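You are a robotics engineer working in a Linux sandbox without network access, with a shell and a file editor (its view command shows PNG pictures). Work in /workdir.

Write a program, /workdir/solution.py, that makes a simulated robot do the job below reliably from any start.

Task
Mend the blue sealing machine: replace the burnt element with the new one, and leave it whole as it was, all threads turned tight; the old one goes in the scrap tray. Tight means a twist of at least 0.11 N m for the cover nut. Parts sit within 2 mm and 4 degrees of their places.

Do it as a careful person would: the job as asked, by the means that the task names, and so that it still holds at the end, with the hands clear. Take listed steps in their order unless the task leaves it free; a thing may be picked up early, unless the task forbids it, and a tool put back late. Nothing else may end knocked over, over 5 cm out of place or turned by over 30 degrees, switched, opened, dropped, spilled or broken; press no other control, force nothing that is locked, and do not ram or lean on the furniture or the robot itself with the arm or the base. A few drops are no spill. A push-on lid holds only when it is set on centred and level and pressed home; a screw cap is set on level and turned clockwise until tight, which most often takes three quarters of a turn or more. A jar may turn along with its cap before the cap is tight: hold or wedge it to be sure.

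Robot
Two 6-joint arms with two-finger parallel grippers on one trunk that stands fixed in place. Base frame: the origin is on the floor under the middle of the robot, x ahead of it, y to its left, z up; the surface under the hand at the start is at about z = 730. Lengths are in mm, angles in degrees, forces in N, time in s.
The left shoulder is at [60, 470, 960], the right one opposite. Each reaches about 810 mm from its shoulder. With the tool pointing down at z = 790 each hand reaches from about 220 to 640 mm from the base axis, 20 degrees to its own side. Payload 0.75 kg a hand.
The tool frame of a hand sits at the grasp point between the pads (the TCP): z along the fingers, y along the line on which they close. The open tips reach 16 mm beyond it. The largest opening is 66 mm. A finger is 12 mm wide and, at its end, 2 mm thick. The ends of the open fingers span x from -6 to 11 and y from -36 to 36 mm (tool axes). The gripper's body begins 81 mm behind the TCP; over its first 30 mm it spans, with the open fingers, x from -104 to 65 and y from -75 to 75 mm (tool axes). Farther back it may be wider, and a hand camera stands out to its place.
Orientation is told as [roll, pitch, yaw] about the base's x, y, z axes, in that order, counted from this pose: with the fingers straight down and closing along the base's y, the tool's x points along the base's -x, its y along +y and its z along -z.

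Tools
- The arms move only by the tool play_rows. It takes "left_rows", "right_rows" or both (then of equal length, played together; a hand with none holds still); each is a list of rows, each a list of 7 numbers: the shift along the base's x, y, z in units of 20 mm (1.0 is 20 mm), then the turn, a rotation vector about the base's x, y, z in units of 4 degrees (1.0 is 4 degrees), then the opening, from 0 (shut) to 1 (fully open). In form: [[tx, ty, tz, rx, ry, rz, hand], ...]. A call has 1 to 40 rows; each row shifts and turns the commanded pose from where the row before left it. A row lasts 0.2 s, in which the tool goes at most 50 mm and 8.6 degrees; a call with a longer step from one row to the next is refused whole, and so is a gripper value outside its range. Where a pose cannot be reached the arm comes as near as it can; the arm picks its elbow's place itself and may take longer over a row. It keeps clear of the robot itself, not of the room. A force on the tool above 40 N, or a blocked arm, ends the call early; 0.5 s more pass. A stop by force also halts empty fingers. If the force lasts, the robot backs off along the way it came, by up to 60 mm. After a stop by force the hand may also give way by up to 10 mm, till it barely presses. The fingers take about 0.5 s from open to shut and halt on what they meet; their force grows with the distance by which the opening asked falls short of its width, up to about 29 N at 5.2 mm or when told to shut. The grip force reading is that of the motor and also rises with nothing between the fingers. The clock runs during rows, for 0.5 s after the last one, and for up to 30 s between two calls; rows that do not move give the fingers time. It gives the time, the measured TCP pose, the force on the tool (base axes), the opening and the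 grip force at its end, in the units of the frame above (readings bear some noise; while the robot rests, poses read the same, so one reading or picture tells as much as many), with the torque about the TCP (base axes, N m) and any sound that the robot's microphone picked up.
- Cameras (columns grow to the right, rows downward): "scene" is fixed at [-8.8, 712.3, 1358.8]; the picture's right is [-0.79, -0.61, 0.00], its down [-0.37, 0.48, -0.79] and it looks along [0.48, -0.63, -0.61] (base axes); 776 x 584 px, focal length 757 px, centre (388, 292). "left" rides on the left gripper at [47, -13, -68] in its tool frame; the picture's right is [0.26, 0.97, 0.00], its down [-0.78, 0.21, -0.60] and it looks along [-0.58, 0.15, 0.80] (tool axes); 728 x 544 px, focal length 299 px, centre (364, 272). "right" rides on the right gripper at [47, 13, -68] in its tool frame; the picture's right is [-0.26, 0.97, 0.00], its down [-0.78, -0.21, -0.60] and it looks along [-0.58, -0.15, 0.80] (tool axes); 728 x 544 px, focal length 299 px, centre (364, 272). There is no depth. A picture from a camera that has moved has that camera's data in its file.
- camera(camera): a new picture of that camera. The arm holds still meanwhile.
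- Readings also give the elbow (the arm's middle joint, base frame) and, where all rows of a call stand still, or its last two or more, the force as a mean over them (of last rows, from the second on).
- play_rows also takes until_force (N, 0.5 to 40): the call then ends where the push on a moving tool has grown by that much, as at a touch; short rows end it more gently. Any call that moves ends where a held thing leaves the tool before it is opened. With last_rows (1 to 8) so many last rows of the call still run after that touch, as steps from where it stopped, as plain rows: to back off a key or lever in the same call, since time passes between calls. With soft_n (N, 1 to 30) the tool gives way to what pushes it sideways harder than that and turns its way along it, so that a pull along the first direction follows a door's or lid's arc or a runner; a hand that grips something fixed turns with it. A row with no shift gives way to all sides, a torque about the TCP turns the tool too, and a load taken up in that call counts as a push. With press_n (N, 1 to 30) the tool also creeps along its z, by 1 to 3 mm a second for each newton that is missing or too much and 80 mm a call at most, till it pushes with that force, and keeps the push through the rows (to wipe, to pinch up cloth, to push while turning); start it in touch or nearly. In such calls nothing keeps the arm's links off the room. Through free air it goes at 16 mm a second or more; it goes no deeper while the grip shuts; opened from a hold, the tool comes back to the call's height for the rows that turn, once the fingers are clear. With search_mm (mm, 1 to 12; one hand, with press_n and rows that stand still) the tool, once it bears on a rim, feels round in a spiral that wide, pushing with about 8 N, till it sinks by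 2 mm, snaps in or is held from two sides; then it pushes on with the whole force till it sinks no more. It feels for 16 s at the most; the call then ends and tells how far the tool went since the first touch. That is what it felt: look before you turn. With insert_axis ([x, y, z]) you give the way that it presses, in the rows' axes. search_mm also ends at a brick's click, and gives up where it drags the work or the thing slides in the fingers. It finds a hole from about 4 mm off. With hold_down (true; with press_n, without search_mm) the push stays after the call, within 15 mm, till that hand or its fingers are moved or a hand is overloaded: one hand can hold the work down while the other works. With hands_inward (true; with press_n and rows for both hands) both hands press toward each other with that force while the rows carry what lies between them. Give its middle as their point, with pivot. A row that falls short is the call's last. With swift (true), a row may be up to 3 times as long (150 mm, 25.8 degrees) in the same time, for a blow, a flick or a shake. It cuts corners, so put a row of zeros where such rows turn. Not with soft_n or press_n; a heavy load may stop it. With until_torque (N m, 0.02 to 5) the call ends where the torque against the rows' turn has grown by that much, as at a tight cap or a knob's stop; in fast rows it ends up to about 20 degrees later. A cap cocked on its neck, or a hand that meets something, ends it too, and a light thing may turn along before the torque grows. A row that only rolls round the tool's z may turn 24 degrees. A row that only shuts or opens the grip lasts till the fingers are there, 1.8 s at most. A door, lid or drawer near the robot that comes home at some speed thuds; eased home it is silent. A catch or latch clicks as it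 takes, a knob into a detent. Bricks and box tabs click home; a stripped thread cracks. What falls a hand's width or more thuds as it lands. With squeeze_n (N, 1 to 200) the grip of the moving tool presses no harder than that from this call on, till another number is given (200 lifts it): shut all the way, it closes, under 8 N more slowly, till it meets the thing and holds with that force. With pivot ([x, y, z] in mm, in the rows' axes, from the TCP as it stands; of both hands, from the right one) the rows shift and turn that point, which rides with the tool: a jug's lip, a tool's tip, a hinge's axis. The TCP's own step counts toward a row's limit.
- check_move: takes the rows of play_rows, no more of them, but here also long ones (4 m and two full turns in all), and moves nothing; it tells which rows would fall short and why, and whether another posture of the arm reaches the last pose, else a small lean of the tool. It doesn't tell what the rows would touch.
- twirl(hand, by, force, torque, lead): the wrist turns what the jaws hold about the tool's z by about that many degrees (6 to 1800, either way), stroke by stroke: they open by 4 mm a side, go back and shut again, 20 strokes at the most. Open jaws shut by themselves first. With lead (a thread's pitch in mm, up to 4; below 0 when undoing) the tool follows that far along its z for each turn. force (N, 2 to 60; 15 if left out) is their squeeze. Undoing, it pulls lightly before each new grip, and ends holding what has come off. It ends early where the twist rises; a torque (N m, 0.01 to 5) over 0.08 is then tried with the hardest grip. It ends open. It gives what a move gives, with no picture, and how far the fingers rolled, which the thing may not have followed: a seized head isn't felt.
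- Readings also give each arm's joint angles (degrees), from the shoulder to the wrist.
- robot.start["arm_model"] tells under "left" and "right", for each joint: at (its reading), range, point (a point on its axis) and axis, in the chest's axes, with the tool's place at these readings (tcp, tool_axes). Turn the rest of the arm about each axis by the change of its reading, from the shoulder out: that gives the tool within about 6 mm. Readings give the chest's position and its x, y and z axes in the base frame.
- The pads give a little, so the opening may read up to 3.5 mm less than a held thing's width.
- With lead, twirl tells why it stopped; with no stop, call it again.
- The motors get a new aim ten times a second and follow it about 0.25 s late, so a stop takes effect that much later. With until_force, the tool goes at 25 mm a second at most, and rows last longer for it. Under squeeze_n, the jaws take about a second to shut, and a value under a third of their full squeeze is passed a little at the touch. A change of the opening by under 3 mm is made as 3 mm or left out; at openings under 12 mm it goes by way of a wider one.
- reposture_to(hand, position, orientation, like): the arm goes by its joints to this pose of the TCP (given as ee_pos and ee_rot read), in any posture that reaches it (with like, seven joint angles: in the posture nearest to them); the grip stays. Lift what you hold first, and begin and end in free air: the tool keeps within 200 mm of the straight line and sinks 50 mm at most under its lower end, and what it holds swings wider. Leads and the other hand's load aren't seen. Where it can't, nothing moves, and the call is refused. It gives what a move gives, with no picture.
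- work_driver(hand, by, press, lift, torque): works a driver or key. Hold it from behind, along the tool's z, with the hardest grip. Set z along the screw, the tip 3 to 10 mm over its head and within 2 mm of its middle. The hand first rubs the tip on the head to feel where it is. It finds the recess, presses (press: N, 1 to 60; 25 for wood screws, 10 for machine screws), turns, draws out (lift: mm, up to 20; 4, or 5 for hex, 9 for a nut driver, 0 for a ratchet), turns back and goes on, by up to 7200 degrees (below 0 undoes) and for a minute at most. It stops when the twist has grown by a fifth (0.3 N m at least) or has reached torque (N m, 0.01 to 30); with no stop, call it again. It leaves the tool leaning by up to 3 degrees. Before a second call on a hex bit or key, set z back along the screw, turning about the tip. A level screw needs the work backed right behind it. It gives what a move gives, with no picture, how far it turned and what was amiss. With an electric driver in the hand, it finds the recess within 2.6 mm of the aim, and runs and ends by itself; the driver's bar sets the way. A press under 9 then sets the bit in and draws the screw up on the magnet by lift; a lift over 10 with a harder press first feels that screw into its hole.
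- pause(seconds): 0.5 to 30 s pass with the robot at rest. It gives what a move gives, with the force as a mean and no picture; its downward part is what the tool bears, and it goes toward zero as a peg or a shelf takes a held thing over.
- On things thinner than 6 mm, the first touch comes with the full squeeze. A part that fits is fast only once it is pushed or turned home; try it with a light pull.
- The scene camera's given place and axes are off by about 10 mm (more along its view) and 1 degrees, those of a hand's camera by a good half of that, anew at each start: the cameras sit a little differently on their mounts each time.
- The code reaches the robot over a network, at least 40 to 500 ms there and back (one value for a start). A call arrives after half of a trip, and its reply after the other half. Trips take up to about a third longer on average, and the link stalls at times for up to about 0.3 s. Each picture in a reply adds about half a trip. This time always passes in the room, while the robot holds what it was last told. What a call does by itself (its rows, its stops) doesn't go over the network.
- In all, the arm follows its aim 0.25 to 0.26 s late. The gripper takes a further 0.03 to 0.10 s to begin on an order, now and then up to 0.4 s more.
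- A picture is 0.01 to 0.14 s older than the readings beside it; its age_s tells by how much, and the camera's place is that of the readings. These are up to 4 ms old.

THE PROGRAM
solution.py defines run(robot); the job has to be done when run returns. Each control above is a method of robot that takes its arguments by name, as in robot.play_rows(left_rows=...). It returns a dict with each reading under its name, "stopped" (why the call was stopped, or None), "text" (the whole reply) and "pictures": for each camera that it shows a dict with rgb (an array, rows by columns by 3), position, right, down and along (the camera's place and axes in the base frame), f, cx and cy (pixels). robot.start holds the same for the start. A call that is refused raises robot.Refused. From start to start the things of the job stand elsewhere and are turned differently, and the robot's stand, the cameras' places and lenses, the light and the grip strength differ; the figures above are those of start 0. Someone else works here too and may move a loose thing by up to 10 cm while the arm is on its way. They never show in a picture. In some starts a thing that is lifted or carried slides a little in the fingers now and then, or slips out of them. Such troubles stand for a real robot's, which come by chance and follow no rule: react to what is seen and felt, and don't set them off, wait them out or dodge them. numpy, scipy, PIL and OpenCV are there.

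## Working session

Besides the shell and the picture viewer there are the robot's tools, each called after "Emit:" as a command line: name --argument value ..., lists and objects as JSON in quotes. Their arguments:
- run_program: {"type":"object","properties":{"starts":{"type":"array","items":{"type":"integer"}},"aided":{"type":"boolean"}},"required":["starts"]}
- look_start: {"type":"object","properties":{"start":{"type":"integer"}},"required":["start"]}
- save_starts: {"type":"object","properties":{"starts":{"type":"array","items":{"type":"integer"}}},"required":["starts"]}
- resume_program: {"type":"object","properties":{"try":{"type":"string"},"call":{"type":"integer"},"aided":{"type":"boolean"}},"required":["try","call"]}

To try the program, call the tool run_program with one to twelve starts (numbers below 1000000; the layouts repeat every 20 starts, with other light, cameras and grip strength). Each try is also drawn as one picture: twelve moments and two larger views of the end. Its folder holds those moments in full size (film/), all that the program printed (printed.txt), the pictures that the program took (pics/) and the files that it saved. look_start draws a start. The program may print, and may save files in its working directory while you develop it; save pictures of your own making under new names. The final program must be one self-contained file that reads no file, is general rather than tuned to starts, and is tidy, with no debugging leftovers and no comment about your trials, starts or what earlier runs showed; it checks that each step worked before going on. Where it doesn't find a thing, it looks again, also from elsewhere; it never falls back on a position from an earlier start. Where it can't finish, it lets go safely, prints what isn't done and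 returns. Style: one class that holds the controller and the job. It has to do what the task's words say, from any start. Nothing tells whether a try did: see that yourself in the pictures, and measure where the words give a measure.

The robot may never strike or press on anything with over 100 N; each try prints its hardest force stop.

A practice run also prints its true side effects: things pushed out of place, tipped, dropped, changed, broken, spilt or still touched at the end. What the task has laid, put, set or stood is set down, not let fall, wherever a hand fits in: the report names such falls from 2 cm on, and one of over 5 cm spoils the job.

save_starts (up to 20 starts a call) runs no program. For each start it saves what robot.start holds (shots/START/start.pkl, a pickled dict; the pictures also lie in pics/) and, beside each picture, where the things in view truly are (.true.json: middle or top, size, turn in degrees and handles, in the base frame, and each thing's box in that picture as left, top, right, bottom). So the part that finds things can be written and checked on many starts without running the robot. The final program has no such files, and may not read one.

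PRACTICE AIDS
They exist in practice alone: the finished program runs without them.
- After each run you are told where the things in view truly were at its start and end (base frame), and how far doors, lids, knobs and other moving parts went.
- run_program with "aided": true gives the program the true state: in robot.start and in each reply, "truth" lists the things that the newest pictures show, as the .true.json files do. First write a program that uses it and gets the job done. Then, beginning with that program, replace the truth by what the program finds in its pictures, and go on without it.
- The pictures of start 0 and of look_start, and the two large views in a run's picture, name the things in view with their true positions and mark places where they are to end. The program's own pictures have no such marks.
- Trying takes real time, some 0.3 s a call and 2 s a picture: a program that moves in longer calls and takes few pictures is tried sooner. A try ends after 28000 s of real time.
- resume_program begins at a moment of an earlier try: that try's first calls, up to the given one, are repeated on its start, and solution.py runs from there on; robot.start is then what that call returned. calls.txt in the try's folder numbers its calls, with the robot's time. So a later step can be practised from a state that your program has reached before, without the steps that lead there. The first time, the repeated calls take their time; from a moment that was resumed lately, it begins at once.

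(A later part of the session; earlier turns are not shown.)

```bash
cd /workdir; cat dev/job.py
```

```text
class Mender:
    """Replaces the sealer's element with one arm, guided by that arm's hand camera.

    Poses form a tree: each body has a pose in its carrier, which is the board, the sealer or the tool.
    A lost part has no carrier; its pose tells where on the board it was last.
    """

    def __init__(self, robot):
        self.robot = robot
        self.now = dict(robot.start)
        self.hand = None
        self.opening = 66.0
        self.replies = ""
        self.todo = list(STEPS)
        self.rooms = {}
        self.source = None
        self.absent = set()
        self.tried = []
        self.offsets = np.zeros(6)
        self.gains = np.ones(3, np.float32)
        self.level = np.eye(4)
        self.poses = {"board": np.eye(4), "sealer": np.eye(4)}
        self.carriers = {"sealer": "board", "camera": "tool", **dict.fromkeys(FINGERS, "tool")}
        for name in (*NUTS, *CAPS, "cover", OLD):
            self.poses[name], self.carriers[name] = HOMES[name], "sealer"

    # ---- where things are ----

    def layout(self, steps=None):
        """The poses of the tool and of all bodies in the board's frame, each after its trial step."""
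        steps = steps or {}
        local = {name: pose @ nudge(steps[name]) if name in steps else pose for name, pose in self.poses.items()}
        tool = self.forward(self.angles + self.offsets + steps.get("joints", 0))[0]
        placed = {"board": np.eye(4), "tool": inverse(local["board"]) @ tool}
        for name, carrier in self.carriers.items():
            placed[name] = placed[carrier] @ local[name]
        return placed

    def where(self, name):
        return self.layout()[name]

    def attach(self, name, carrier, pose=None):
        pose = self.where(name) if pose is None else pose
        self.poses[name], self.carriers[name] = inverse(self.where(carrier)) @ pose, carrier

    def lose(self, name):
        self.poses[name] = self.where(name)
        del self.carriers[name]

    def bodies(self):
        return [name for name in self.carriers if name != "camera"]

    def holding(self):
        return next((name for name in HOMES if self.carriers.get(name) == "tool"), None)

    def over(self, point, yaw=0.0):
        """The tool pointing down at a point of the sealer's frame."""
        return self.where("sealer") @ upright(point, yaw)

    def off_home(self, name):
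        """How far a part is from its place on the sealer."""
        return (inverse(self.where("sealer")) @ self.where(name))[:3, 3] - HOMES[name][:3, 3]

    def lies(self, name):
        """Whether a part lies flat on the bare board."""
        return abs(self.where(name)[2, 3]) < 3 and tilt_of(self.where(name)) < 3

    def standing(self, but):
        """The solid shapes on the board with their poses, but for those of one body."""
        layout = self.layout()
        return [(shape, layout[name]) for name in self.bodies() if name != but and self.carriers[name] != "tool"
                for shape in SHAPES[kind(name)] if shape["hides"]]

    def ground(self, places, but=None, margin=0.0):
        """The height of what stands on the board at places, or within a margin of them."""
        heights = np.zeros(places.shape[:-1])
        for shape, pose in self.standing(but):
            axes = turn((0, 0, yaw_of(pose)))
            corners, turned = apply(pose, shape["corners"]) @ axes, places[..., :2] @ axes[:2, :2]
            within = (turned > corners.min(0)[:2] - margin) & (turned < corners.max(0)[:2] + margin)
            heights = np.maximum(heights, within.all(-1) * corners[:, 2].max())
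        return heights

    def clearance(self, pose, name):
        """The least distance between other things and the hand when it comes to a pose to grip a part."""
        points = apply(pose, hand_points(GRIPS[kind(name)][2]))
        return min((apply(inverse(place), points) @ shape["planes"][:, :3].T + shape["planes"][:, 3]).max(1).min()
                   for shape, place in self.standing(name))

    def safe_height(self, route):
        """The least height of the tool at which the hand and its load pass over everything along a route."""
        held = self.holding()
        points = np.vstack([hand_points(66)[::3], hand_points(20)[::3]])
        if held:
            points = np.vstack([points, apply(self.poses[held], rim(*half_size(held), 0))])
        poses = [between(a, b, share) for a, b in zip(route, route[1:]) for share in np.linspace(0, 1, 25)]
        places = np.array([apply(raised(pose, -pose[2, 3]), points) for pose in poses])
        return max((self.ground(places, margin=15) - places[..., 2]).max() + 15, TRAVEL_Z)

    # ---- the arm ----

    def use_hand(self, hand):
        """Makes this the working arm, with its own model and camera."""
        self.hand, self.spin = hand, 1 if hand == "left" else -1
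        model = self.robot.start["arm_model"][hand]
        chest = np.array(self.robot.start["chest position"])
        self.rest = np.array(model["at"])[JOINTS]
        self.ranges = np.array(model["range"])[JOINTS]
        self.pivots = np.array(model["point"])[JOINTS] + chest
        self.axes = unit(np.array(model["axis"])[JOINTS])
        self.home = frame(model["tcp"] + chest, Rotation.from_matrix(np.array(model["tool_axes"]).T).as_matrix())
        mount = Rotation.from_euler("ZYX", (90 - 14.85 * self.spin, 0, -36.62), degrees=True)
        self.poses["camera"] = frame((47.5, -12.5 * self.spin, -68), mount.as_matrix())
        self.read()
        self.aim, self.lag = self.angles + SAG, STILL

    def forward(self, angles):
        """The tool's pose in the base frame at these joint angles, and the joints' axes and pivots."""
        pose, axes, pivots = np.eye(4), [], []
        for axis, pivot, rotation in zip(self.axes, self.pivots, turn(self.axes * (angles - self.rest)[:, None])):
            axes.append(pose[:3, :3] @ axis)
            pivots.append(apply(pose, pivot))
            pose = pose @ frame(pivot - rotation @ pivot, rotation)
        return pose @ self.home, np.array(axes), np.array(pivots)

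    def jacobian(self, angles):
        pose, axes, pivots = self.forward(angles)
        return np.vstack([np.radians(np.cross(axes, pose[:3, 3] - pivots).T), axes.T])

    def solve(self, pose, angles):
        for _ in range(60):
            change = np.linalg.solve(self.jacobian(angles), gap(self.forward(angles)[0], pose))
            angles = angles + change * min(1, 15 / max(np.abs(change).max(), 1e-9))
            if np.abs(change).max() < 1e-4:
                return angles
        raise RuntimeError("a pose is out of reach")

    def angles_for(self, pose, near):
        """The joint readings at which the tool truly has this pose on the board."""
        angles = self.solve(self.poses["board"] @ pose, near + self.offsets) - self.offsets
        return angles - WRIST * 360 * np.round(angles[5] / 360)

    def reachable(self, pose):
        """Whether the arm can take a pose with its joints off their stops."""
        try:
            angles = self.angles_for(pose, self.angles * (1 - WRIST))
        except RuntimeError:
            return False
        return bool((abs(angles - self.ranges.mean(1)) < np.ptp(self.ranges, axis=1) / 2 - SPARE).all())

    def radius(self, places):
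        """Level distance of places on the board from the shoulder."""
        return np.linalg.norm(places[..., :2] - apply(inverse(self.poses["board"]), self.pivots[0])[:2], axis=-1)

    def within_reach(self, pose):
        shoulder = apply(inverse(self.poses["board"]), self.pivots[0])
        radius = self.radius(pose[:3, 3])
        return frame((pose[:3, 3] - shoulder) * (1, 1, 0) * (np.clip(radius, *REACH) / radius - 1)) @ pose

    def sense(self, reading):
        return self.now[f"{self.hand}_{reading}"]

    def read(self):
        axes = Rotation.from_euler("xyz", self.sense("ee_rot"), degrees=True).as_matrix() @ DOWN
        self.angles = self.solve(frame(self.sense("ee_pos"), axes), np.array(self.sense("joint angles"))[JOINTS])
        for finger, side in FINGERS.items():
            self.poses[finger] = frame((0, side * self.sense("width") / 2, 0))

    def steer(self, aims, rest=2, **options):
        """Commands these joint angles, a row each; tells why the robot stopped, if it did."""
        steps = []
        for last, aim in zip([self.aim, *aims], aims):
            step = gap(self.forward(last)[0], self.forward(aim)[0])
            widest = 23 if np.array_equal(last[:5], aim[:5]) else 8.2
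            count = int(max(np.linalg.norm(step[:3]) / 48, np.linalg.norm(step[3:]) / widest)) + 1
            steps += [step / count] * count
        rows = [[*(step / (20, 20, 20, 4, 4, 4)).tolist(), self.opening / 66] for step in steps + [STILL] * rest]
        bias, self.aim = self.aim - self.angles - self.lag, [self.aim, *aims][-1]
        for first in range(0, len(rows), 40):
            self.now.update(self.robot.play_rows(**{self.hand + "_rows": rows[first:first + 40]}, **options))
            self.replies += self.now["text"]
            self.read()
            if self.now["stopped"]:
                self.aim, bias = self.angles, SAG
                break
        self.lag = np.clip(self.aim - self.angles - bias, -FRICTION, FRICTION)
        return self.now["stopped"]

    def follow(self, path, **options):
        """Drives the joints along a path, leading each one by its dead band."""
        bias, lag, aims = self.aim - self.angles - self.lag, self.lag, []
        for last, angles in zip([self.angles, *path], path):
            change = angles - last
            lag = lag + (np.sign(change) * FRICTION - lag) * np.minimum(np.abs(change) / 0.06, 1)
            aims.append(angles + bias + lag)
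        stopped = self.steer(aims, **options)
        if not stopped:
            self.lag = np.clip(lag + path[-1] - self.angles, -FRICTION, FRICTION)
        return stopped

    def path_through(self, poses, pace):
        """Joint angles for straight moves of the tool through poses, at most about pace mm a row."""
        path, start = [self.angles], self.where("tool")
        for pose in poses:
            first = end = path[-1]
            for share in (0.25, 0.5, 0.75, 1.0):
                end = self.angles_for(between(start, pose, share), end)
            if abs(end[5]) > 172:
                end[5] = np.sign(end[5]) * 172
            step = gap(start, pose)
            swing = abs(end[0] - first[0]) + abs(end[5] - first[5]) + np.linalg.norm(step[3:5])
            count = int(np.ceil(1.4 * max(np.linalg.norm(step[:3]) / pace, swing / 6.5, 0.1)))
            for t in np.arange(1, count + 1) / count:
                share = t - np.sin(2 * np.pi * t) / (4 * np.pi)
                angles = self.angles_for(between(start, pose, share), path[-1])
                path.append(np.r_[angles[:5], first[5] + share * (end[5] - first[5])])
            start = pose
        return path[1:]

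    def move(self, *poses, pace=25.0):
        """A move through free air."""
        stopped = self.follow(self.path_through(poses, pace))
        self.aim = self.angles + SAG + np.clip(self.aim - self.angles - SAG, -FRICTION - 0.2, FRICTION + 0.2)
        if stopped:
            raise RuntimeError(f"a move was {stopped}")
        if self.sense("contact_force")[2] > 12:
            raise RuntimeError("something is in the way")
        if np.linalg.norm(gap(self.where("tool"), poses[-1])[:3]) > 30:
            raise RuntimeError("a move fell short")

    def reach(self, pose, pace=3.0, **options):
        """A move that may meet something: the soft joints then press by what is left of the way."""
        return self.follow(self.path_through([pose], pace), **options)

    def press(self, force, aside=(0, 0)):
        """Leads the joints so that the tool pushes down, and aside, with about these forces; 0 lets it rest."""
        push = self.poses["board"][:3, :3] @ (*aside, -force)
        lead = push @ self.jacobian(self.angles)[:3] * np.degrees(1) ** 2 / 1000 / STIFFNESS
        self.steer([self.angles + SAG + lead])
        self.lag = np.clip(self.aim - self.angles - SAG, -FRICTION, FRICTION)

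    def roll(self, by, pace=22.0, **options):
        """Turns the wrist alone; above 0 is anticlockwise from above."""
        count = int(np.ceil(abs(by) / pace))
        return self.steer([self.aim + WRIST * self.spin * by * (k + 1) / count for k in range(count)], **options)

    def settle(self, pose, within=(1, 1, 1), tries=4):
        """Moves again and again until the tool is at a pose, to within so many mm along its own axes."""
        for _ in range(tries):
            miss = gap(np.eye(4), inverse(pose) @ self.where("tool"))
            if (np.abs(miss) < (*within, 0.8, 0.8, 0.8)).all():
                return
            self.move(pose)

    def travel(self, pose, opening=None):
        """Goes up, across by the lowest clear route, and down to a pose."""
        start = self.where("tool")
        if np.linalg.norm(gap(start, pose) * (1, 1, 0, 1, 1, 1)) < 12 and opening is None:
            return self.move(pose)
        corners = [self.within_reach(frame((a[0, 3], b[1, 3], 0), between(start, pose, 0.5)[:3, :3]))
                   for a, b in ((start, pose), (pose, start))]
        route = min([[start, pose], *([start, corner, pose] for corner in corners)], key=self.safe_height)
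        height = self.safe_height(route)
        route = [raised(stop, max(height - stop[2, 3], 0)) for stop in route]
        if opening is not None and opening != self.opening:
            if start[2, 3] < height - 15:
                self.move(route[0])
            self.opening = opening
        self.move(*route, pose)

    def grip(self, opening, squeeze=None):
        self.opening = opening
        self.steer([], rest=3, **({"squeeze_n": squeeze} if squeeze else {}))

    # ---- seeing ----

    def picture(self, camera=None):
        camera = camera or self.hand
        picture = self.robot.camera(camera=camera)["pictures"][camera]
        axes = Rotation.from_matrix(np.array([picture[key] for key in ("right", "down", "along")]).T).as_matrix()
        rgb = picture["rgb"].astype(np.float32) * self.gains
        return {"rgb": rgb, "soft": cv2.GaussianBlur(rgb, (0, 0), 1.2), "pose": frame(picture["position"], axes),
                "f": picture["f"], "centre": np.array([picture["cx"], picture["cy"]]) - 0.5,
                "size": np.array(rgb.shape[1::-1])}

    def owner(self, name, doubts):
        """The doubted pose that a body's outline tells about, if any."""
        if name in doubts:
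            return name
        if name in FINGERS:
            return "camera" if "camera" in doubts else None
        return "sealer" if self.carriers[name] == "sealer" and "sealer" in doubts else None

    def shapes(self, name, wanted):
        """A body's shapes; those whose outlines are not wanted, or are covered, only hide others."""
        mounted = {part for part, carrier in self.carriers.items() if carrier == "sealer"}
        if name != "sealer" and name not in mounted:
< truncated lines 300-591 >
...hold()
        if name in NUTS and carrier == "sealer":
            self.look()
        if "sealer" in self.absent or gap(tool, self.where("tool"))[2] < 4:
            self.reach(tool)
            self.release(name, carrier, pose)
            raise RuntimeError(f"the {name} does not come free")
        self.tried = []
        if self.leans_in_hand(name):
            self.rooms.pop(name, None)

    def leans_in_hand(self, name):
        return tilt_of(self.poses[name]) > LEAN / 2

    def fetch(self, name):
        """Takes up a part that is to be fitted; if the hand has to lean for it, it is first moved into the open."""
        self.pick(name)
        if self.leans_in_hand(name):
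            self.put(name)
            self.pick(name)

    def dropped(self):
        """Tells whether the held part has left the fingers; it is then lost."""
        name = self.holding()
        if name and self.sense("width") < GRIPS[kind(name)][1] - 4:
            self.lose(name)
            self.poses[name][2, 3] = self.ground(self.poses[name][:3, 3])
            return True
        return False

    def check_hold(self):
        if self.dropped():
            raise RuntimeError("a part slipped out of the fingers")

    def look_in_hand(self, name):
        """Sees how the held part sits in the fingers, also if it has slid or swung."""
        self.check_hold()
        view = self.picture()
        if not self.look(name, view=view):
            ways = (0,) if kind(name) in ROUND else (0, -12, 12, -24, 24)
            poses = [frame((slide, 0, TIP), turn((0, swing, 0))) @ frame((0, 0, -TIP)) @ self.poses[name]
                     for slide in ways for swing in ways]
            share, pose = self.best_fit(name, "tool", poses, SLIPPED[kind(name)], view)
            if share > 0.55:
                self.poses[name] = pose
                self.look(name, view=view)

    def carrying(self, name, pose):
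        """The tool pose that brings the held part to a pose."""
        return pose @ inverse(self.poses[name])

    def put(self, name, room=None):
        """Sets the held part down, in its own room unless told another."""
        room = self.room_for(name) if room is None else room
        self.travel(raised(self.carrying(name, room), 18))
        self.look_in_hand(name)
        tool = self.carrying(name, room)
        tool = raised(tool, max(room[2, 3] + TIP - tool[2, 3], 0))
        self.settle(raised(tool, 6), (2, 2, 1.5), tries=2)
        self.check_hold()
        self.reach(raised(tool, -2))
        if gap(tool, self.where("tool"))[2] > 8:
            raise RuntimeError(f"the {name} does not come down")
        self.release(name, "board", room)

    def release(self, name, carrier, pose):
        self.press(0)
        self.grip(GRIPS[kind(name)][2])
        self.attach(name, carrier, pose)
        self.move(raised(self.where("tool"), 22), pace=8)

    def seat_pose(self, name, height, shift=(0, 0)):
        """The tool pose that holds a part over its place on the sealer, its underside at a height."""
        yaw = -90 if name == CAPS[1] else 0
        return self.carrying(name, self.where("sealer") @ flat((*(HOMES[name][:2, 3] + shift), height), yaw))

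    def insert(self, name):
        """Sets the held part on its pins: a light touch, then nudges until they slip into its holes."""
        entry, seat = SEATS[kind(name)]

        def height():
            return self.off_home(name)[2] + HOMES[name][2, 3]

        self.travel(self.seat_pose(name, entry + 12))
        for attempt in range(10):
            self.look_in_hand(name)
            if "sealer" in self.absent:
                raise RuntimeError("the sealer is not where it was")
            shift = apply(flat((0, 0, 0), 137.5 * attempt), (0.7 * np.sqrt(attempt), 0, 0))[:2]
            self.settle(self.seat_pose(name, entry + 3, shift), (1.3, 1.3, 2.5), tries=3)
            self.reach(self.seat_pose(name, entry - 4, shift), pace=2)
            for _ in range(6):
                self.check_hold()
                entered = height() < entry - 3.2
                self.reach(self.seat_pose(name, seat - 1.5, self.off_home(name)[:2]) if entered else
                           self.seat_pose(name, height() - 1.2, shift), pace=2)
                push = self.sense("contact_force")[2]
                if entered and height() < seat + (4 if push > 13 else 2):
                    return
                if push > 17:
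                    break
            self.press(0)
            self.move(raised(self.where("tool"), entry + 9 - height()), pace=3)
        raise RuntimeError(f"the {name} does not go on")

    # ---- the nuts ----

    def rise(self, nut):
        return self.off_home(nut)[2]

    def on_stud(self, nut):
        return np.linalg.norm(self.off_home(nut)[:2]) < 3 and abs(self.rise(nut)) < THREAD + 4

    def nut_grasp(self, nut, yaw=0.0, deep=False):
        """The tool round a nut on its stud: clear of the cover's ridge, or deep with the nut amid the pads."""
        tips = PLATE + 8 if deep else max(RIDGE_TOP + 1.3, PLATE + self.rise(nut) + 7)
        return self.over((*HOMES[nut][:2, 3], tips + TIP), yaw) @ frame((-2.3 if deep else -1.0, 0, 0))

    def off_axis(self, nut):
        return np.linalg.norm(gap(self.where("tool"), self.where(nut))[:2])

    def wrist_for(self, pose):
        return self.angles_for(pose, self.angles * (1 - WRIST))[5]

    def straddle(self, nut, pose):
        """Brings the open fingers round a nut: from above, unless they are there already."""
        swing = self.spin * (self.wrist_for(pose) - self.angles[5])
        if abs(swing) > 95:
            self.roll(swing)
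        if self.off_axis(nut) > 3 and gap(pose, self.where("tool"))[2] > 8:
            self.settle(raised(pose, self.where(nut)[2, 3] + 21 + TIP - pose[2, 3]), (2, 1.5, 2))
        self.settle(pose, (1.1, 1.5, 1), tries=6)

    def let_nut_go(self, nut, opening):
        """Opens the fingers; if they have crept off the nut's axis, lifts them clear of it."""
        self.press(0)
        self.grip(opening)
        if self.off_axis(nut) > 4.5:
            self.move(raised(self.where("tool"), 18), pace=8)

    def see_nut(self, nut):
        """Looks at a nut between the open fingers, and so at how high it stands."""
        self.poses[nut] = raised(HOMES[nut], self.rise(nut))
        self.roll(self.spin * (self.wrist_for(self.nut_grasp(nut)) - self.angles[5]))
        if self.look(nut, (0, 0.5, 1, 0, 0, 0)):
            return
        self.locate("sealer")
        self.travel(raised(self.nut_grasp(nut), 15), 30.0)
        if not self.look(nut, (0, 0.5, 3, 0, 0, 0)):
            self.lose(nut)
            raise RuntimeError(f"the {nut} is not on its stud")

    def stroke(self, nut, by, behind):
        """Spins a free nut, gripping lightly unless it is behind, and bearing against any creep of the sealer."""
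        crept = (self.where(nut) - HOMES[nut])[:2, 3]
        yaw = -self.spin * self.wrist_for(self.nut_grasp(nut)) - by / 2
        self.straddle(nut, self.nut_grasp(nut, yaw))
        self.grip(0, 8 + 5 * float(np.clip(behind - 1, 0, 2)))
        self.press(5.5, -3 * crept / max(np.linalg.norm(crept), 6))
        self.roll(by)
        self.let_nut_go(nut, 30.0)
        self.see_nut(nut)

    def wrench(self, nut, by, pace, **options):
        """Turns a nut a little with the hardest grip; tells whether the torque stopped it."""
        self.straddle(nut, self.nut_grasp(nut, -by / 2, deep=True))
        self.grip(0, 200)
        if self.sense("width") < GRIPS["nut"][1] - 3.5:
            raise RuntimeError(f"the fingers missed the {nut}")
        self.press(0)
        stopped = self.roll(by, pace, **options)
        self.let_nut_go(nut, 27.0)
        return "torque" in (stopped or "")

    def go_to_nut(self, nut):
        self.locate("sealer")
        self.travel(raised(self.nut_grasp(nut), 15), 30.0)
        self.see_nut(nut)

    def unscrew(self, nut):
        """Breaks a nut loose and spins it up till it stands free on the end of its thread."""
        self.attach(nut, "sealer")
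        self.go_to_nut(nut)
        spun = self.rise(nut) - 0.6
        if spun < 1:
            self.wrench(nut, 70, 6)
            self.move(self.nut_grasp(nut))
            self.grip(30.0)
            spun = 0
        for _ in range(12):
            self.stroke(nut, STROKE, spun - self.rise(nut))
            spun += 0.9 * PITCH
            if spun > THREAD and self.rise(nut) > THREAD - 0.8 * (spun - THREAD):
                return
        raise RuntimeError(f"the {nut} does not come loose")

    def tighten(self, nut):
        """Spins a nut down to just above its seat, then turns it till the torque rises and the pads slip."""
        if self.on_stud(nut) and (self.carriers[nut] == "sealer" or self.rise(nut) < THREAD - 1.5):
            self.attach(nut, "sealer")
            self.go_to_nut(nut)
            left = self.rise(nut) - 1
        else:
            self.fetch(nut)
            self.insert(nut)
            self.let_nut_go(nut, 30.0)
            self.attach(nut, "sealer", self.where("sealer") @ raised(HOMES[nut], THREAD))
            self.see_nut(nut)
            left = THREAD
        while (rise := max(left, self.rise(nut) - 2)) > 0.6:
            if left < -4:
                self.lose(nut)
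                raise RuntimeError(f"the {nut} does not go down")
            by = min(STROKE, 360 * (rise - 0.3) / PITCH)
            self.stroke(nut, -by, self.rise(nut) - max(left, 1))
            left -= by / 360 * PITCH
        self.grip(27.0)
        if not any(self.wrench(nut, -80, 3, until_torque=TIGHT) for _ in range(20)):
            raise RuntimeError(f"the {nut} does not get tight")
        for _ in range(2):
            self.wrench(nut, -24, 1)
        self.move(raised(self.where("tool"), 20), pace=8)
        self.check_home(nut)

    # ---- the job ----

    def check_home(self, name):
        """Looks from above whether a part sits in its place."""
        self.attach(name, "sealer", self.where("sealer") @ HOMES[name])
        place = apply(self.where("sealer"), HOMES[name][:3, 3] * (0, 0.5, 0))
        for yaw in (0, -45):
            if self.look(name, SEATED[kind(name)], self.view_from(place, TRAVEL_Z, yaw)):
                if abs(self.off_home(name)[2]) < 2.5 and tilt_of(self.poses[name]) < 2:
                    return
        self.lose(name)
        raise RuntimeError(f"the {name} does not sit in its place")

    def survey(self, name):
        """Finds the new element, and notes the two blocks that bear it as things in the hand's way."""
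        self.locate(name)
        if self.where(name)[2, 3] > 10:
            self.attach("blocks", "board", self.where(name))

    def park(self, name):
        """Takes a part off the sealer and sets it down on the board."""
        if not self.lies(name):
            if name in NUTS and self.on_stud(name):
                self.unscrew(name)
            self.room_for(name)
            self.pick(name)
            self.put(name)
            if not self.look(name):
                self.locate(name)
        if not self.lies(name):
            raise RuntimeError(f"the {name} does not lie on the board")

    def in_tray(self, name):
        """Looks whether a part lies in the tray, which is made its room."""
        self.locate("tray")
        self.rooms[name] = self.where("tray") @ frame((0, 0, 4))
        if self.carriers[name] == "board":
            self.locate(name)
        ends = apply(inverse(self.where("tray")) @ self.where(name), dots((0,), (-98, 98), 0))
        return (np.abs(ends) < (36, 125, 9)).all()

    def scrap(self, name):
        if not self.in_tray(name):
            self.pick(name)
            self.in_tray(name)
            self.put(name)
            if not self.in_tray(name):
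                raise RuntimeError(f"the {name} is not in the tray")

    def fit(self, name):
        """Takes a part up and sets it on its pins; a cap is pressed till it snaps."""
        if name == "cover" and self.lies(name):
            self.travel(self.over((0, 20, 135), -90), 66.0)
            if not self.look():
                self.locate("sealer")
        if name == NEW:
            self.rooms.setdefault(name, self.where(name))
        self.fetch(name)
        self.replies = ""
        self.insert(name)
        for force in (14, 20, 26) if name in CAPS else ():
            self.press(force)
            if "snap" in self.replies:
                break
        self.release(name, "sealer", self.where("sealer") @ HOMES[name])
        self.check_home(name)
        if name in CAPS and "snap" not in self.replies:
            raise RuntimeError(f"the {name} did not snap on")

    def inspect(self, name):
        """A last look at the tray and at every outer part of the sealer."""
        self.scrap(OLD)
        self.locate(name)
        view = self.picture()
        for part in (*NUTS, *CAPS, "cover"):
            if not self.look(part, SEATED[kind(part)], view):
                self.check_home(part)

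    def recover(self):
        """After a mishap: lifts the hand clear, sets down what it holds and finds what is lost."""
        if not self.hand:
            return
        self.dropped()
        held = self.holding()
        if held in self.rooms and np.linalg.norm(gap(self.where(held), self.rooms[held])[:3]) < 50:
            del self.rooms[held]
        self.press(0)
        if not self.holding() and self.opening == 0:
            self.grip(min(self.sense("width") + 8, 66))
        tool = self.where("tool")
        self.reach(raised(tool, max(TRAVEL_Z - tool[2, 3], 0)), pace=10)
        if not self.dropped() and self.holding():
            self.put(self.holding())
        for name in HOMES:
            if name in self.poses and name not in self.carriers:
                self.locate(name)

    def attempt(self, action, *arguments):
        """Does something; gives what went wrong, if anything."""
        try:
            action(*arguments)
        except (RuntimeError, ValueError, LookupError, self.robot.Refused) as mishap:
            return str(mishap)
        return None

    def run(self):
        """Takes the steps in order; after a mishap it recovers and takes that step again."""
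        mishaps = []
        while self.todo and len(mishaps) < 6:
            step, name = self.todo[0]
            mishap = (mishaps and self.attempt(self.recover)) or self.attempt(getattr(self, step), name)
            if mishap:
                mishaps.append(mishap)
            else:
                mishaps, self.todo = [], self.todo[1:]
        if self.todo:
            if self.attempt(self.recover) and self.holding():
                self.attempt(self.put, self.holding(), self.source)
            print(f"Stopped because {mishaps[-1]}. Not done:", "; ".join(" ".join(step) for step in self.todo))
        else:
            self.attempt(self.travel, self.over((-20, 0, 240)))
            print("The sealer is mended.")
```

```bash
cd /workdir; sed -n 298,595p dev/job.py
```

```text
        mounted = {part for part, carrier in self.carriers.items() if carrier == "sealer"}
        if name != "sealer" and name not in mounted:
            mounted = set()
        return [shape if wanted and not mounted.intersection(shape["under"]) else {**shape, "colour": None}
                for shape in SHAPES[kind(name)]]

    def fit_view(self, view, doubts, covariance=None, reaches=(6, 4, 3)):
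        """Steps for the doubted poses that fit a hand picture, their covariance, and outlines expected and found."""
        names = self.bodies()
        owners = [self.owner(name, doubts) for name in names]
        bodies = [self.shapes(name, owner) for name, owner in zip(names, owners)]

        def poses(x, which=names):
            layout = self.layout(dict(zip(doubts, x.reshape(-1, 6))))
            back = inverse(layout["camera"])
            return [back @ layout[name] for name in which]

        start = np.zeros((len(doubts), 6))
        for index, name in enumerate(doubts):
            if name in names:
                placed = poses(start)
                scene = [(shape, pose) for body, pose in zip(bodies, placed) for shape in body]
                own = [(shape, pose) for body, pose, owner in zip(bodies, placed, owners) if owner == name
                       for shape in body if shape["colour"]]
                start[index] = best_step(view, own, scene, placed[names.index(name)], doubts[name])
        if covariance is None:
            covariance = np.diag(np.maximum(np.ravel(list(doubts.values())), 1e-3) ** 2)
        x, covariance, expected, found = fit(view, bodies, poses, start.ravel(), covariance, reaches)
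        return dict(zip(doubts, x.reshape(-1, 6))), covariance, dict(zip(doubts, zip(expected, found)))

    def look(self, name="sealer", doubt=None, view=None):
        """Corrects the pose of a body from a hand picture, and tells whether that body shows.

        The sealer's pose is corrected with it, unless the body lies apart on the board.
        Bodies that should show and do not are noted as absent.
        """
        usual = HELD if self.carriers[name] == "tool" else ASKEW if tilt_of(self.poses[name]) > 2 else LOOSE
        loose = {"cover": PLAY} if self.carriers.get("cover") == "sealer" and name != "cover" else {}
        doubts = {"board": LEVEL, "sealer": SLID, **loose, name: doubt or usual.get(kind(name), LOOSE[kind(name)])}
        self.poses["board"] = self.level
        steps, _, outlines = self.fit_view(view or self.picture(), doubts)
        bodies = {name} if self.carriers[name] == "board" else {name, "sealer"}
        shown = {body for body in bodies if share_found(*outlines[body]) > 0.45}
        self.absent = {body for body in bodies - shown if outlines[body][0].sum() > 12}
        if outlines["sealer"][1].sum() < 50:
            shown.discard("sealer")
        for body in shown.union(["board"] if shown else [], loose if "sealer" in shown else []):
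            self.poses[body] = self.poses[body] @ nudge(steps[body])
        return name in shown

    def free_of_twin(self, name, places):
        """Whether a part could be at these places without being where its like is known to be."""
        if TWINS.get(name) not in self.carriers:
            return True
        return np.linalg.norm(places - self.where(TWINS[name])[:3, 3], axis=-1) > 1.7 * half_size(name)[0]

    def rests(self, name):
        """Whether a loose part is borne by what stands under it, neither sunk into that nor in the air."""
        points = apply(self.where(name), dots((0,), np.linspace(-1, 1, 9) * half_size(name)[1], 0))
        return abs((points[:, 2] - self.ground(points, name)).min()) < 18

    def best_fit(self, name, carrier, poses, doubt, view):
        """Fits a body to a picture from each of some poses; gives the best share of outline and that pose."""
        kept, results = (dict(self.poses), dict(self.carriers)), [(0.0, None)]
        for pose in poses:
            self.poses[name], self.carriers[name] = pose, carrier
            for scale, reaches in ((1, (14, 10, 6, 4)), (0.5, (6, 4, 3))):
                steps, _, outlines = self.fit_view(view, {name: np.array(doubt) * scale}, reaches=reaches)
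                self.poses[name] = self.poses[name] @ nudge(steps[name])
            if carrier == "tool" or name not in HOMES or (self.rests(name) and
                                                          self.free_of_twin(name, self.where(name)[:3, 3])):
                results.append((share_found(*outlines[name], max(half_size(name)[1], 12)), self.poses[name]))
        self.poses, self.carriers = kept
        return max(results, key=lambda result: result[0])

    def scorer(self, view, marks):
        layout = self.layout()
        screens = [(shape, inverse(layout["camera"]) @ layout[name]) for name in self.bodies()
                   if self.carriers[name] == "tool" for shape in SHAPES[kind(name)] if shape["hides"]]
        return mark_scorer(view, layout["camera"], marks, screens)

    def spot(self, name, view, centre, radius):
        """Seeks a loose thing round a place, by its colours and then its outline; gives that share and its pose."""
        colours = self.scorer(view, MARKS[kind(name)])

        def score(guesses):
            allowed = (self.radius(guesses) < REACH[1] + 60) & (guesses[:, 2] > -3)
            return colours(guesses) * allowed * self.free_of_twin(name, guesses[:, :3])

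        yaw, swing = (yaw_of(self.where(name)), 45) if name == "sealer" else (0, 0 if kind(name) in ROUND else 90)
        guesses = scatter((*centre[:2], 0, 0, 0, yaw), (radius, radius, 0, 0, 0, swing), int(radius * 400))
        if name in HOMES:
            guesses[:, 2] = self.ground(guesses, name)
        share, pose = 0.0, None
        for rise, doubt in LYING[kind(name)]:
            strides = np.multiply(doubt, (1, 1, doubt[3] > 0, 1, 1, 1))
            best = climb(score, guesses + (0, 0, rise, 0, 0, 0), strides, 4 if doubt[3] else 2)
            found = self.best_fit(name, "board", [guessed(g) for g, merit in zip(*best) if merit > 0.55], doubt, view)
            if found[0] > share + 0.03:
                share, pose = found
        if share and tilt_of(pose) < 3:
            pose, floor = flat(pose[:3, 3], yaw_of(pose)), self.ground(pose[:3, 3], name) if name in HOMES else 0
            if pose[2, 3] < floor + 5 and floor < 10:
                pose[2, 3] = floor
        return share, pose

    def view_from(self, place, height, yaw=0.0):
        """A picture from above a place on the board; empty fingers are opened for it."""
        pose = self.within_reach(flat((*place[:2], 0), yaw_of(self.where("sealer")) + yaw) @ upright((10, 0, 0)))
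        self.travel(raised(pose, max(height, self.safe_height([pose, pose]))), None if self.holding() else 66.0)
        return self.picture()

    def lookouts(self):
        return apply(self.where("sealer"), [(x, y, 0) for x, y in LOOKOUTS])

    def confirm(self, name, pose):
        """Looks closely at where a loose thing should be, and takes its pose if it is there or near."""
        height = 190 if name == "tray" else max(TRAVEL_Z, pose[2, 3] + 120)
        view = self.view_from(pose[:3, 3], height, 0 if self.radius(pose[:3, 3]) > REACH[0] - 30 else 90 * self.spin)
        if name in self.carriers and self.look(name, view=view):
            return True
        share, pose = self.spot(name, view, pose[:3, 3], 60)
        if share < 0.66:
            return False
        self.attach(name, "board", pose)
        return self.look(name, view=view)

    def locate(self, name):
        """Finds a loose thing: where it was, else round there, else anywhere on the board."""
        stands = [(place, 0) for place in self.lookouts()]
        if name in self.poses:
            last = self.where(name) if name in self.carriers else self.poses[name]
            if self.confirm(name, last):
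                return
            stands[:0] = [(last[:3, 3], yaw) for yaw in (0, 110, -110)]
        for place, yaw in stands:
            view = self.view_from(place, 220, yaw)
            share, pose = self.spot(name, view, self.where("tool")[:3, 3], 260)
            if share > 0.4 and self.confirm(name, pose):
                return
        raise RuntimeError(f"the {name} was not found")

    def find_room(self, name):
        """A bare place on the board where a part can be set down and taken up again."""
        half, held = half_size(name), self.holding() == name
        yaw = yaw_of(self.where(name if held and kind(name) in ROUND else "sealer"))
        marks = [("wood", patch(*np.maximum(half + 10, (22, 26))))]

        def leeway(room):
            tools = [self.grasps(name, room)[0], *([self.carrying(name, room)] if held else [])]
            if held and not self.reachable(raised(tools[-1], TRAVEL_Z)):
                return 0
            return min(13, *(self.clearance(tool, name) for tool in tools))

        lookouts = np.roll(self.lookouts(), 0 if kind(name) in ROUND else -1, axis=0)
        lookouts = lookouts[self.radius(lookouts) < REACH[1]]
        for (margin, spread), lookout in itertools.product(((22, 170), (9, 270)), lookouts):
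            view = self.view_from(lookout, 220)
            self.look(view=view)
            rooms = scatter((*lookout, 0, 0, yaw), (spread, spread, 0, 0, 0, 0), 70 * spread)
            rooms = rooms[(self.radius(rooms) > REACH[0]) & (self.radius(rooms) < REACH[1])]
            rooms = rooms[self.scorer(view, marks)(rooms) > 0.93]
            covered = rooms[:, None, :3] + apply(flat((0, 0, 0), yaw), patch(*half))
            rooms = rooms[self.ground(covered, name, margin).max(1) == 0]
            rooms = rooms[np.argsort(np.linalg.norm(rooms[:, :3] - lookout, axis=1))][:600]
            leeways = [leeway(guessed(room)) for room in rooms]
            if max(leeways, default=0) > margin / 3:
                return guessed(rooms[np.argmax(leeways)])
        raise RuntimeError(f"there is no room for the {name}")

    def room_for(self, name):
        """The room that a part has been given, while nothing else has got there; or else a new one."""
        room = self.rooms.get(name)
        if room is None or self.ground(apply(room, patch(*half_size(name))), name, 5).max() > room[2, 3] + 2:
            self.rooms[name] = self.find_room(name)
        return self.rooms[name]

    def sight_sealer(self, view, centre, radius):
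        """How well the whole sealer shows in a picture, and its rough pose in the base frame."""
        guesses = scatter((*centre[:2], BOARD_Z, 0, 0, 0), (radius, radius, 0, 0, 0, 180), 150000)
        score = mark_scorer(view, view["pose"], MARKS["whole sealer"])
        (guess,), (merit,) = climb(score, guesses, (12, 12, 0, 0, 0, 6), 1)
        return merit, guessed(guess)

    def balance(self, view):
        """Takes the colour cast out of later pictures, going by the board's wood."""
        pixels = project(view, apply(inverse(self.where("camera")), dots(range(-100, 100, 5), range(-300, 300, 5), 0)))
        rgb = pixels_at(view["soft"], pixels[((pixels > 0) & (pixels < view["size"])).all(1)][None])[0]
        red, _, blue = rgb.T
        wood = rgb[(red > 50) & (red < 250) & (red > 1.15 * blue) & (red < 2.5 * blue)]
        if len(wood) > 50:
            self.gains = self.gains * (unit(WOOD) / np.median(unit(wood), axis=0)).astype(np.float32)

    def calibrate(self, _):
        """Finds the sealer, and learns the joints' offsets and the camera's mount from several looks at it."""
        self.offsets, self.poses["cover"] = np.zeros(6), HOMES["cover"]
        for camera in ("scene", "left", "right"):
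            merit, self.poses["board"] = self.sight_sealer(self.picture(camera), (400, 0), 400)
            if merit > 0.7:
                break
        else:
            raise RuntimeError("the sealer was not found")
        hand, idle = ("left", "right") if self.poses["board"][1, 3] > 0 else ("right", "left")
        self.use_hand(idle)
        self.move(inverse(self.poses["board"]) @ upright((330, 470 * self.spin, 1040)))
        self.use_hand(hand)
        self.move(upright((0, 0, 210), 0 if abs(yaw_of(self.poses["board"])) < 90 else 180))
        view = self.picture()
        self.poses["board"] = self.sight_sealer(view, self.poses["board"][:3, 3], 150)[1]
        tool = inverse(self.poses["camera"])
        fingers = [(SHAPES[finger][0], tool @ self.poses[finger]) for finger in FINGERS]
        step = best_step(view, fingers, [], tool, (4, 4, 8, 0, 0, 0))
        self.poses["camera"] = nudge(-step) @ self.poses["camera"]
        doubts = {"joints": (1.5, 1.5, 1.5, 3, 3, 3), "camera": (4, 4, 6, 0.4, 0.4, 0.4),
                  "board": (25, 25, 5, 0.3, 0.3, 5), "cover": (0.7, 0.7, 0, 0, 0, 0.4), "sealer": STILL}
        covariance = np.diag(np.maximum(np.ravel(list(doubts.values())), 1e-3) ** 2)
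        reaches = (30, 24, 16, 10, 6, 4, 3)
        for stand in (None, (0, 0, 150, 0, 66), (0, -20, 150, 80, 30), (-10, 0, 150, 170, 50), (0, 40, 140, -90, 20),
                      (-50, 110, 160, -40, 66), (-50, -90, 160, 20, 40), (0, 0, 130, 0, 66)):
            if stand:
                before, self.opening = self.angles, stand[4]
                self.move(upright(stand[:3], stand[3]))
                covariance[:6, :6] += np.eye(6) * (0.02 + 0.006 * np.abs(self.angles - before)[:5].max()) ** 2
                view, reaches = self.picture(), (16, 10, 6, 4, 3, 3)
            steps, covariance, outlines = self.fit_view(view, doubts, covariance, reaches)
            if share_found(*outlines["sealer"]) < 0.3:
                raise RuntimeError("the sealer is not where it was seen")
            self.offsets = self.offsets + steps.pop("joints")
            for name, step in steps.items():
                self.poses[name] = self.poses[name] @ nudge(step)
            if not stand:
                self.balance(view)
        self.attach("trunk", "board", inverse(self.poses["board"]))
        self.level = self.poses["board"]

    # ---- handling parts ----

    def grasps(self, name, pose):
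        """The tool poses that grip a part lying at this pose, the handiest first; the later ones lean."""
        point, pads = GRIPS[kind(name)][0], frame((2, 0, 10))
        if kind(name) in ROUND:
            yaw = yaw_of(self.where("sealer"))
            square = [upright(apply(pose, point), yaw + extra) for extra in (0, -90, 90, -45, 45, 180)]
        else:
            first = 0 if abs(yaw_of(inverse(self.where("sealer")) @ pose)) < 90 else 180
            square = [pose @ flat((0, 0, 0), first + extra) @ upright(point, -90) for extra in (0, 180)]
        leans = [pads @ frame(axes=turn((0, lean, 0))) @ inverse(pads) for lean in (LEAN, -LEAN)]
        return square + [grasp @ lean for grasp in square for lean in leans if self.carriers[name] != "sealer"]

    def best_grasp(self, name, pose):
        """Which grasp to use: the first that is in reach, has room and has not failed."""
        def merit(which, grasp):
            failures = self.tried.count((name, which)) if kind(name) in ROUND and self.lies(name) else 0
            reached = self.reachable(grasp) + self.reachable(raised(grasp, max(TRAVEL_Z - grasp[2, 3], 25)))
            return min(self.clearance(grasp, name), 2.5) - 3 * failures + 100 * reached
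        return int(np.argmax([merit(*option) for option in enumerate(self.grasps(name, pose))]))

    def approach(self, name):
        """Brings the open fingers round a part, looking again and again on the way."""
        guide = "sealer" if self.carriers[name] == "sealer" else name
        self.locate(guide)
        which = self.best_grasp(name, self.where(name))
        self.tried.append((name, which))
        if self.clearance(self.grasps(name, self.where(name))[which], name) < -8:
            raise RuntimeError(f"the hand has no room at the {name}")
        self.travel(backed(self.grasps(name, self.where(name))[which], 25), GRIPS[kind(name)][2])
        for height in (14, 0, None):
            self.look(guide)
            if guide in self.absent:
                raise RuntimeError(f"the {guide} is not where it was")
            grasp = self.grasps(name, self.where(name))[which]
            if height == 0 and kind(name) in STRIPS and grasp[2, 3] < TIP + 5:
                self.reach(grasp)
                self.press(4)
            elif height is not None:
                self.settle(backed(grasp, height), (1, 1, 1.5 if height else 1), tries=3)

    def pick(self, name):
        """Grips a part and lifts it free; a cap is pulled off its post."""
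        self.approach(name)
        pose, width = self.where(name), GRIPS[kind(name)][1]
        self.grip(0, 200)
        if not width - 3.5 < self.sense("width") < width + 1.5:
            self.lose(name)
            raise RuntimeError(f"the fingers missed the {name}")
        tool, carrier, self.source = self.where("tool"), self.carriers[name], pose
        self.attach(name, "tool", pose @ flat((0, 0, 0), yaw_of(inverse(pose) @ tool) + 90 * (kind(name) not in ROUND)))
        self.poses[name][1, 3] = 0
        for force in (13, 17, 21, 25) if name in CAPS and carrier == "sealer" else ():
            if gap(tool, self.where("tool"))[2] < 3:
                self.press(-force)
        risen = gap(tool, self.where("tool"))[2]
        self.follow(self.path_through([raised(tool, risen + height) for height in (4, 9, 16)], 3))
        self.check_hold()
        if name in NUTS and carrier == "sealer":
            self.look()
        if "sealer" in self.absent or gap(tool, self.where("tool"))[2] < 4:
            self.reach(tool)
```

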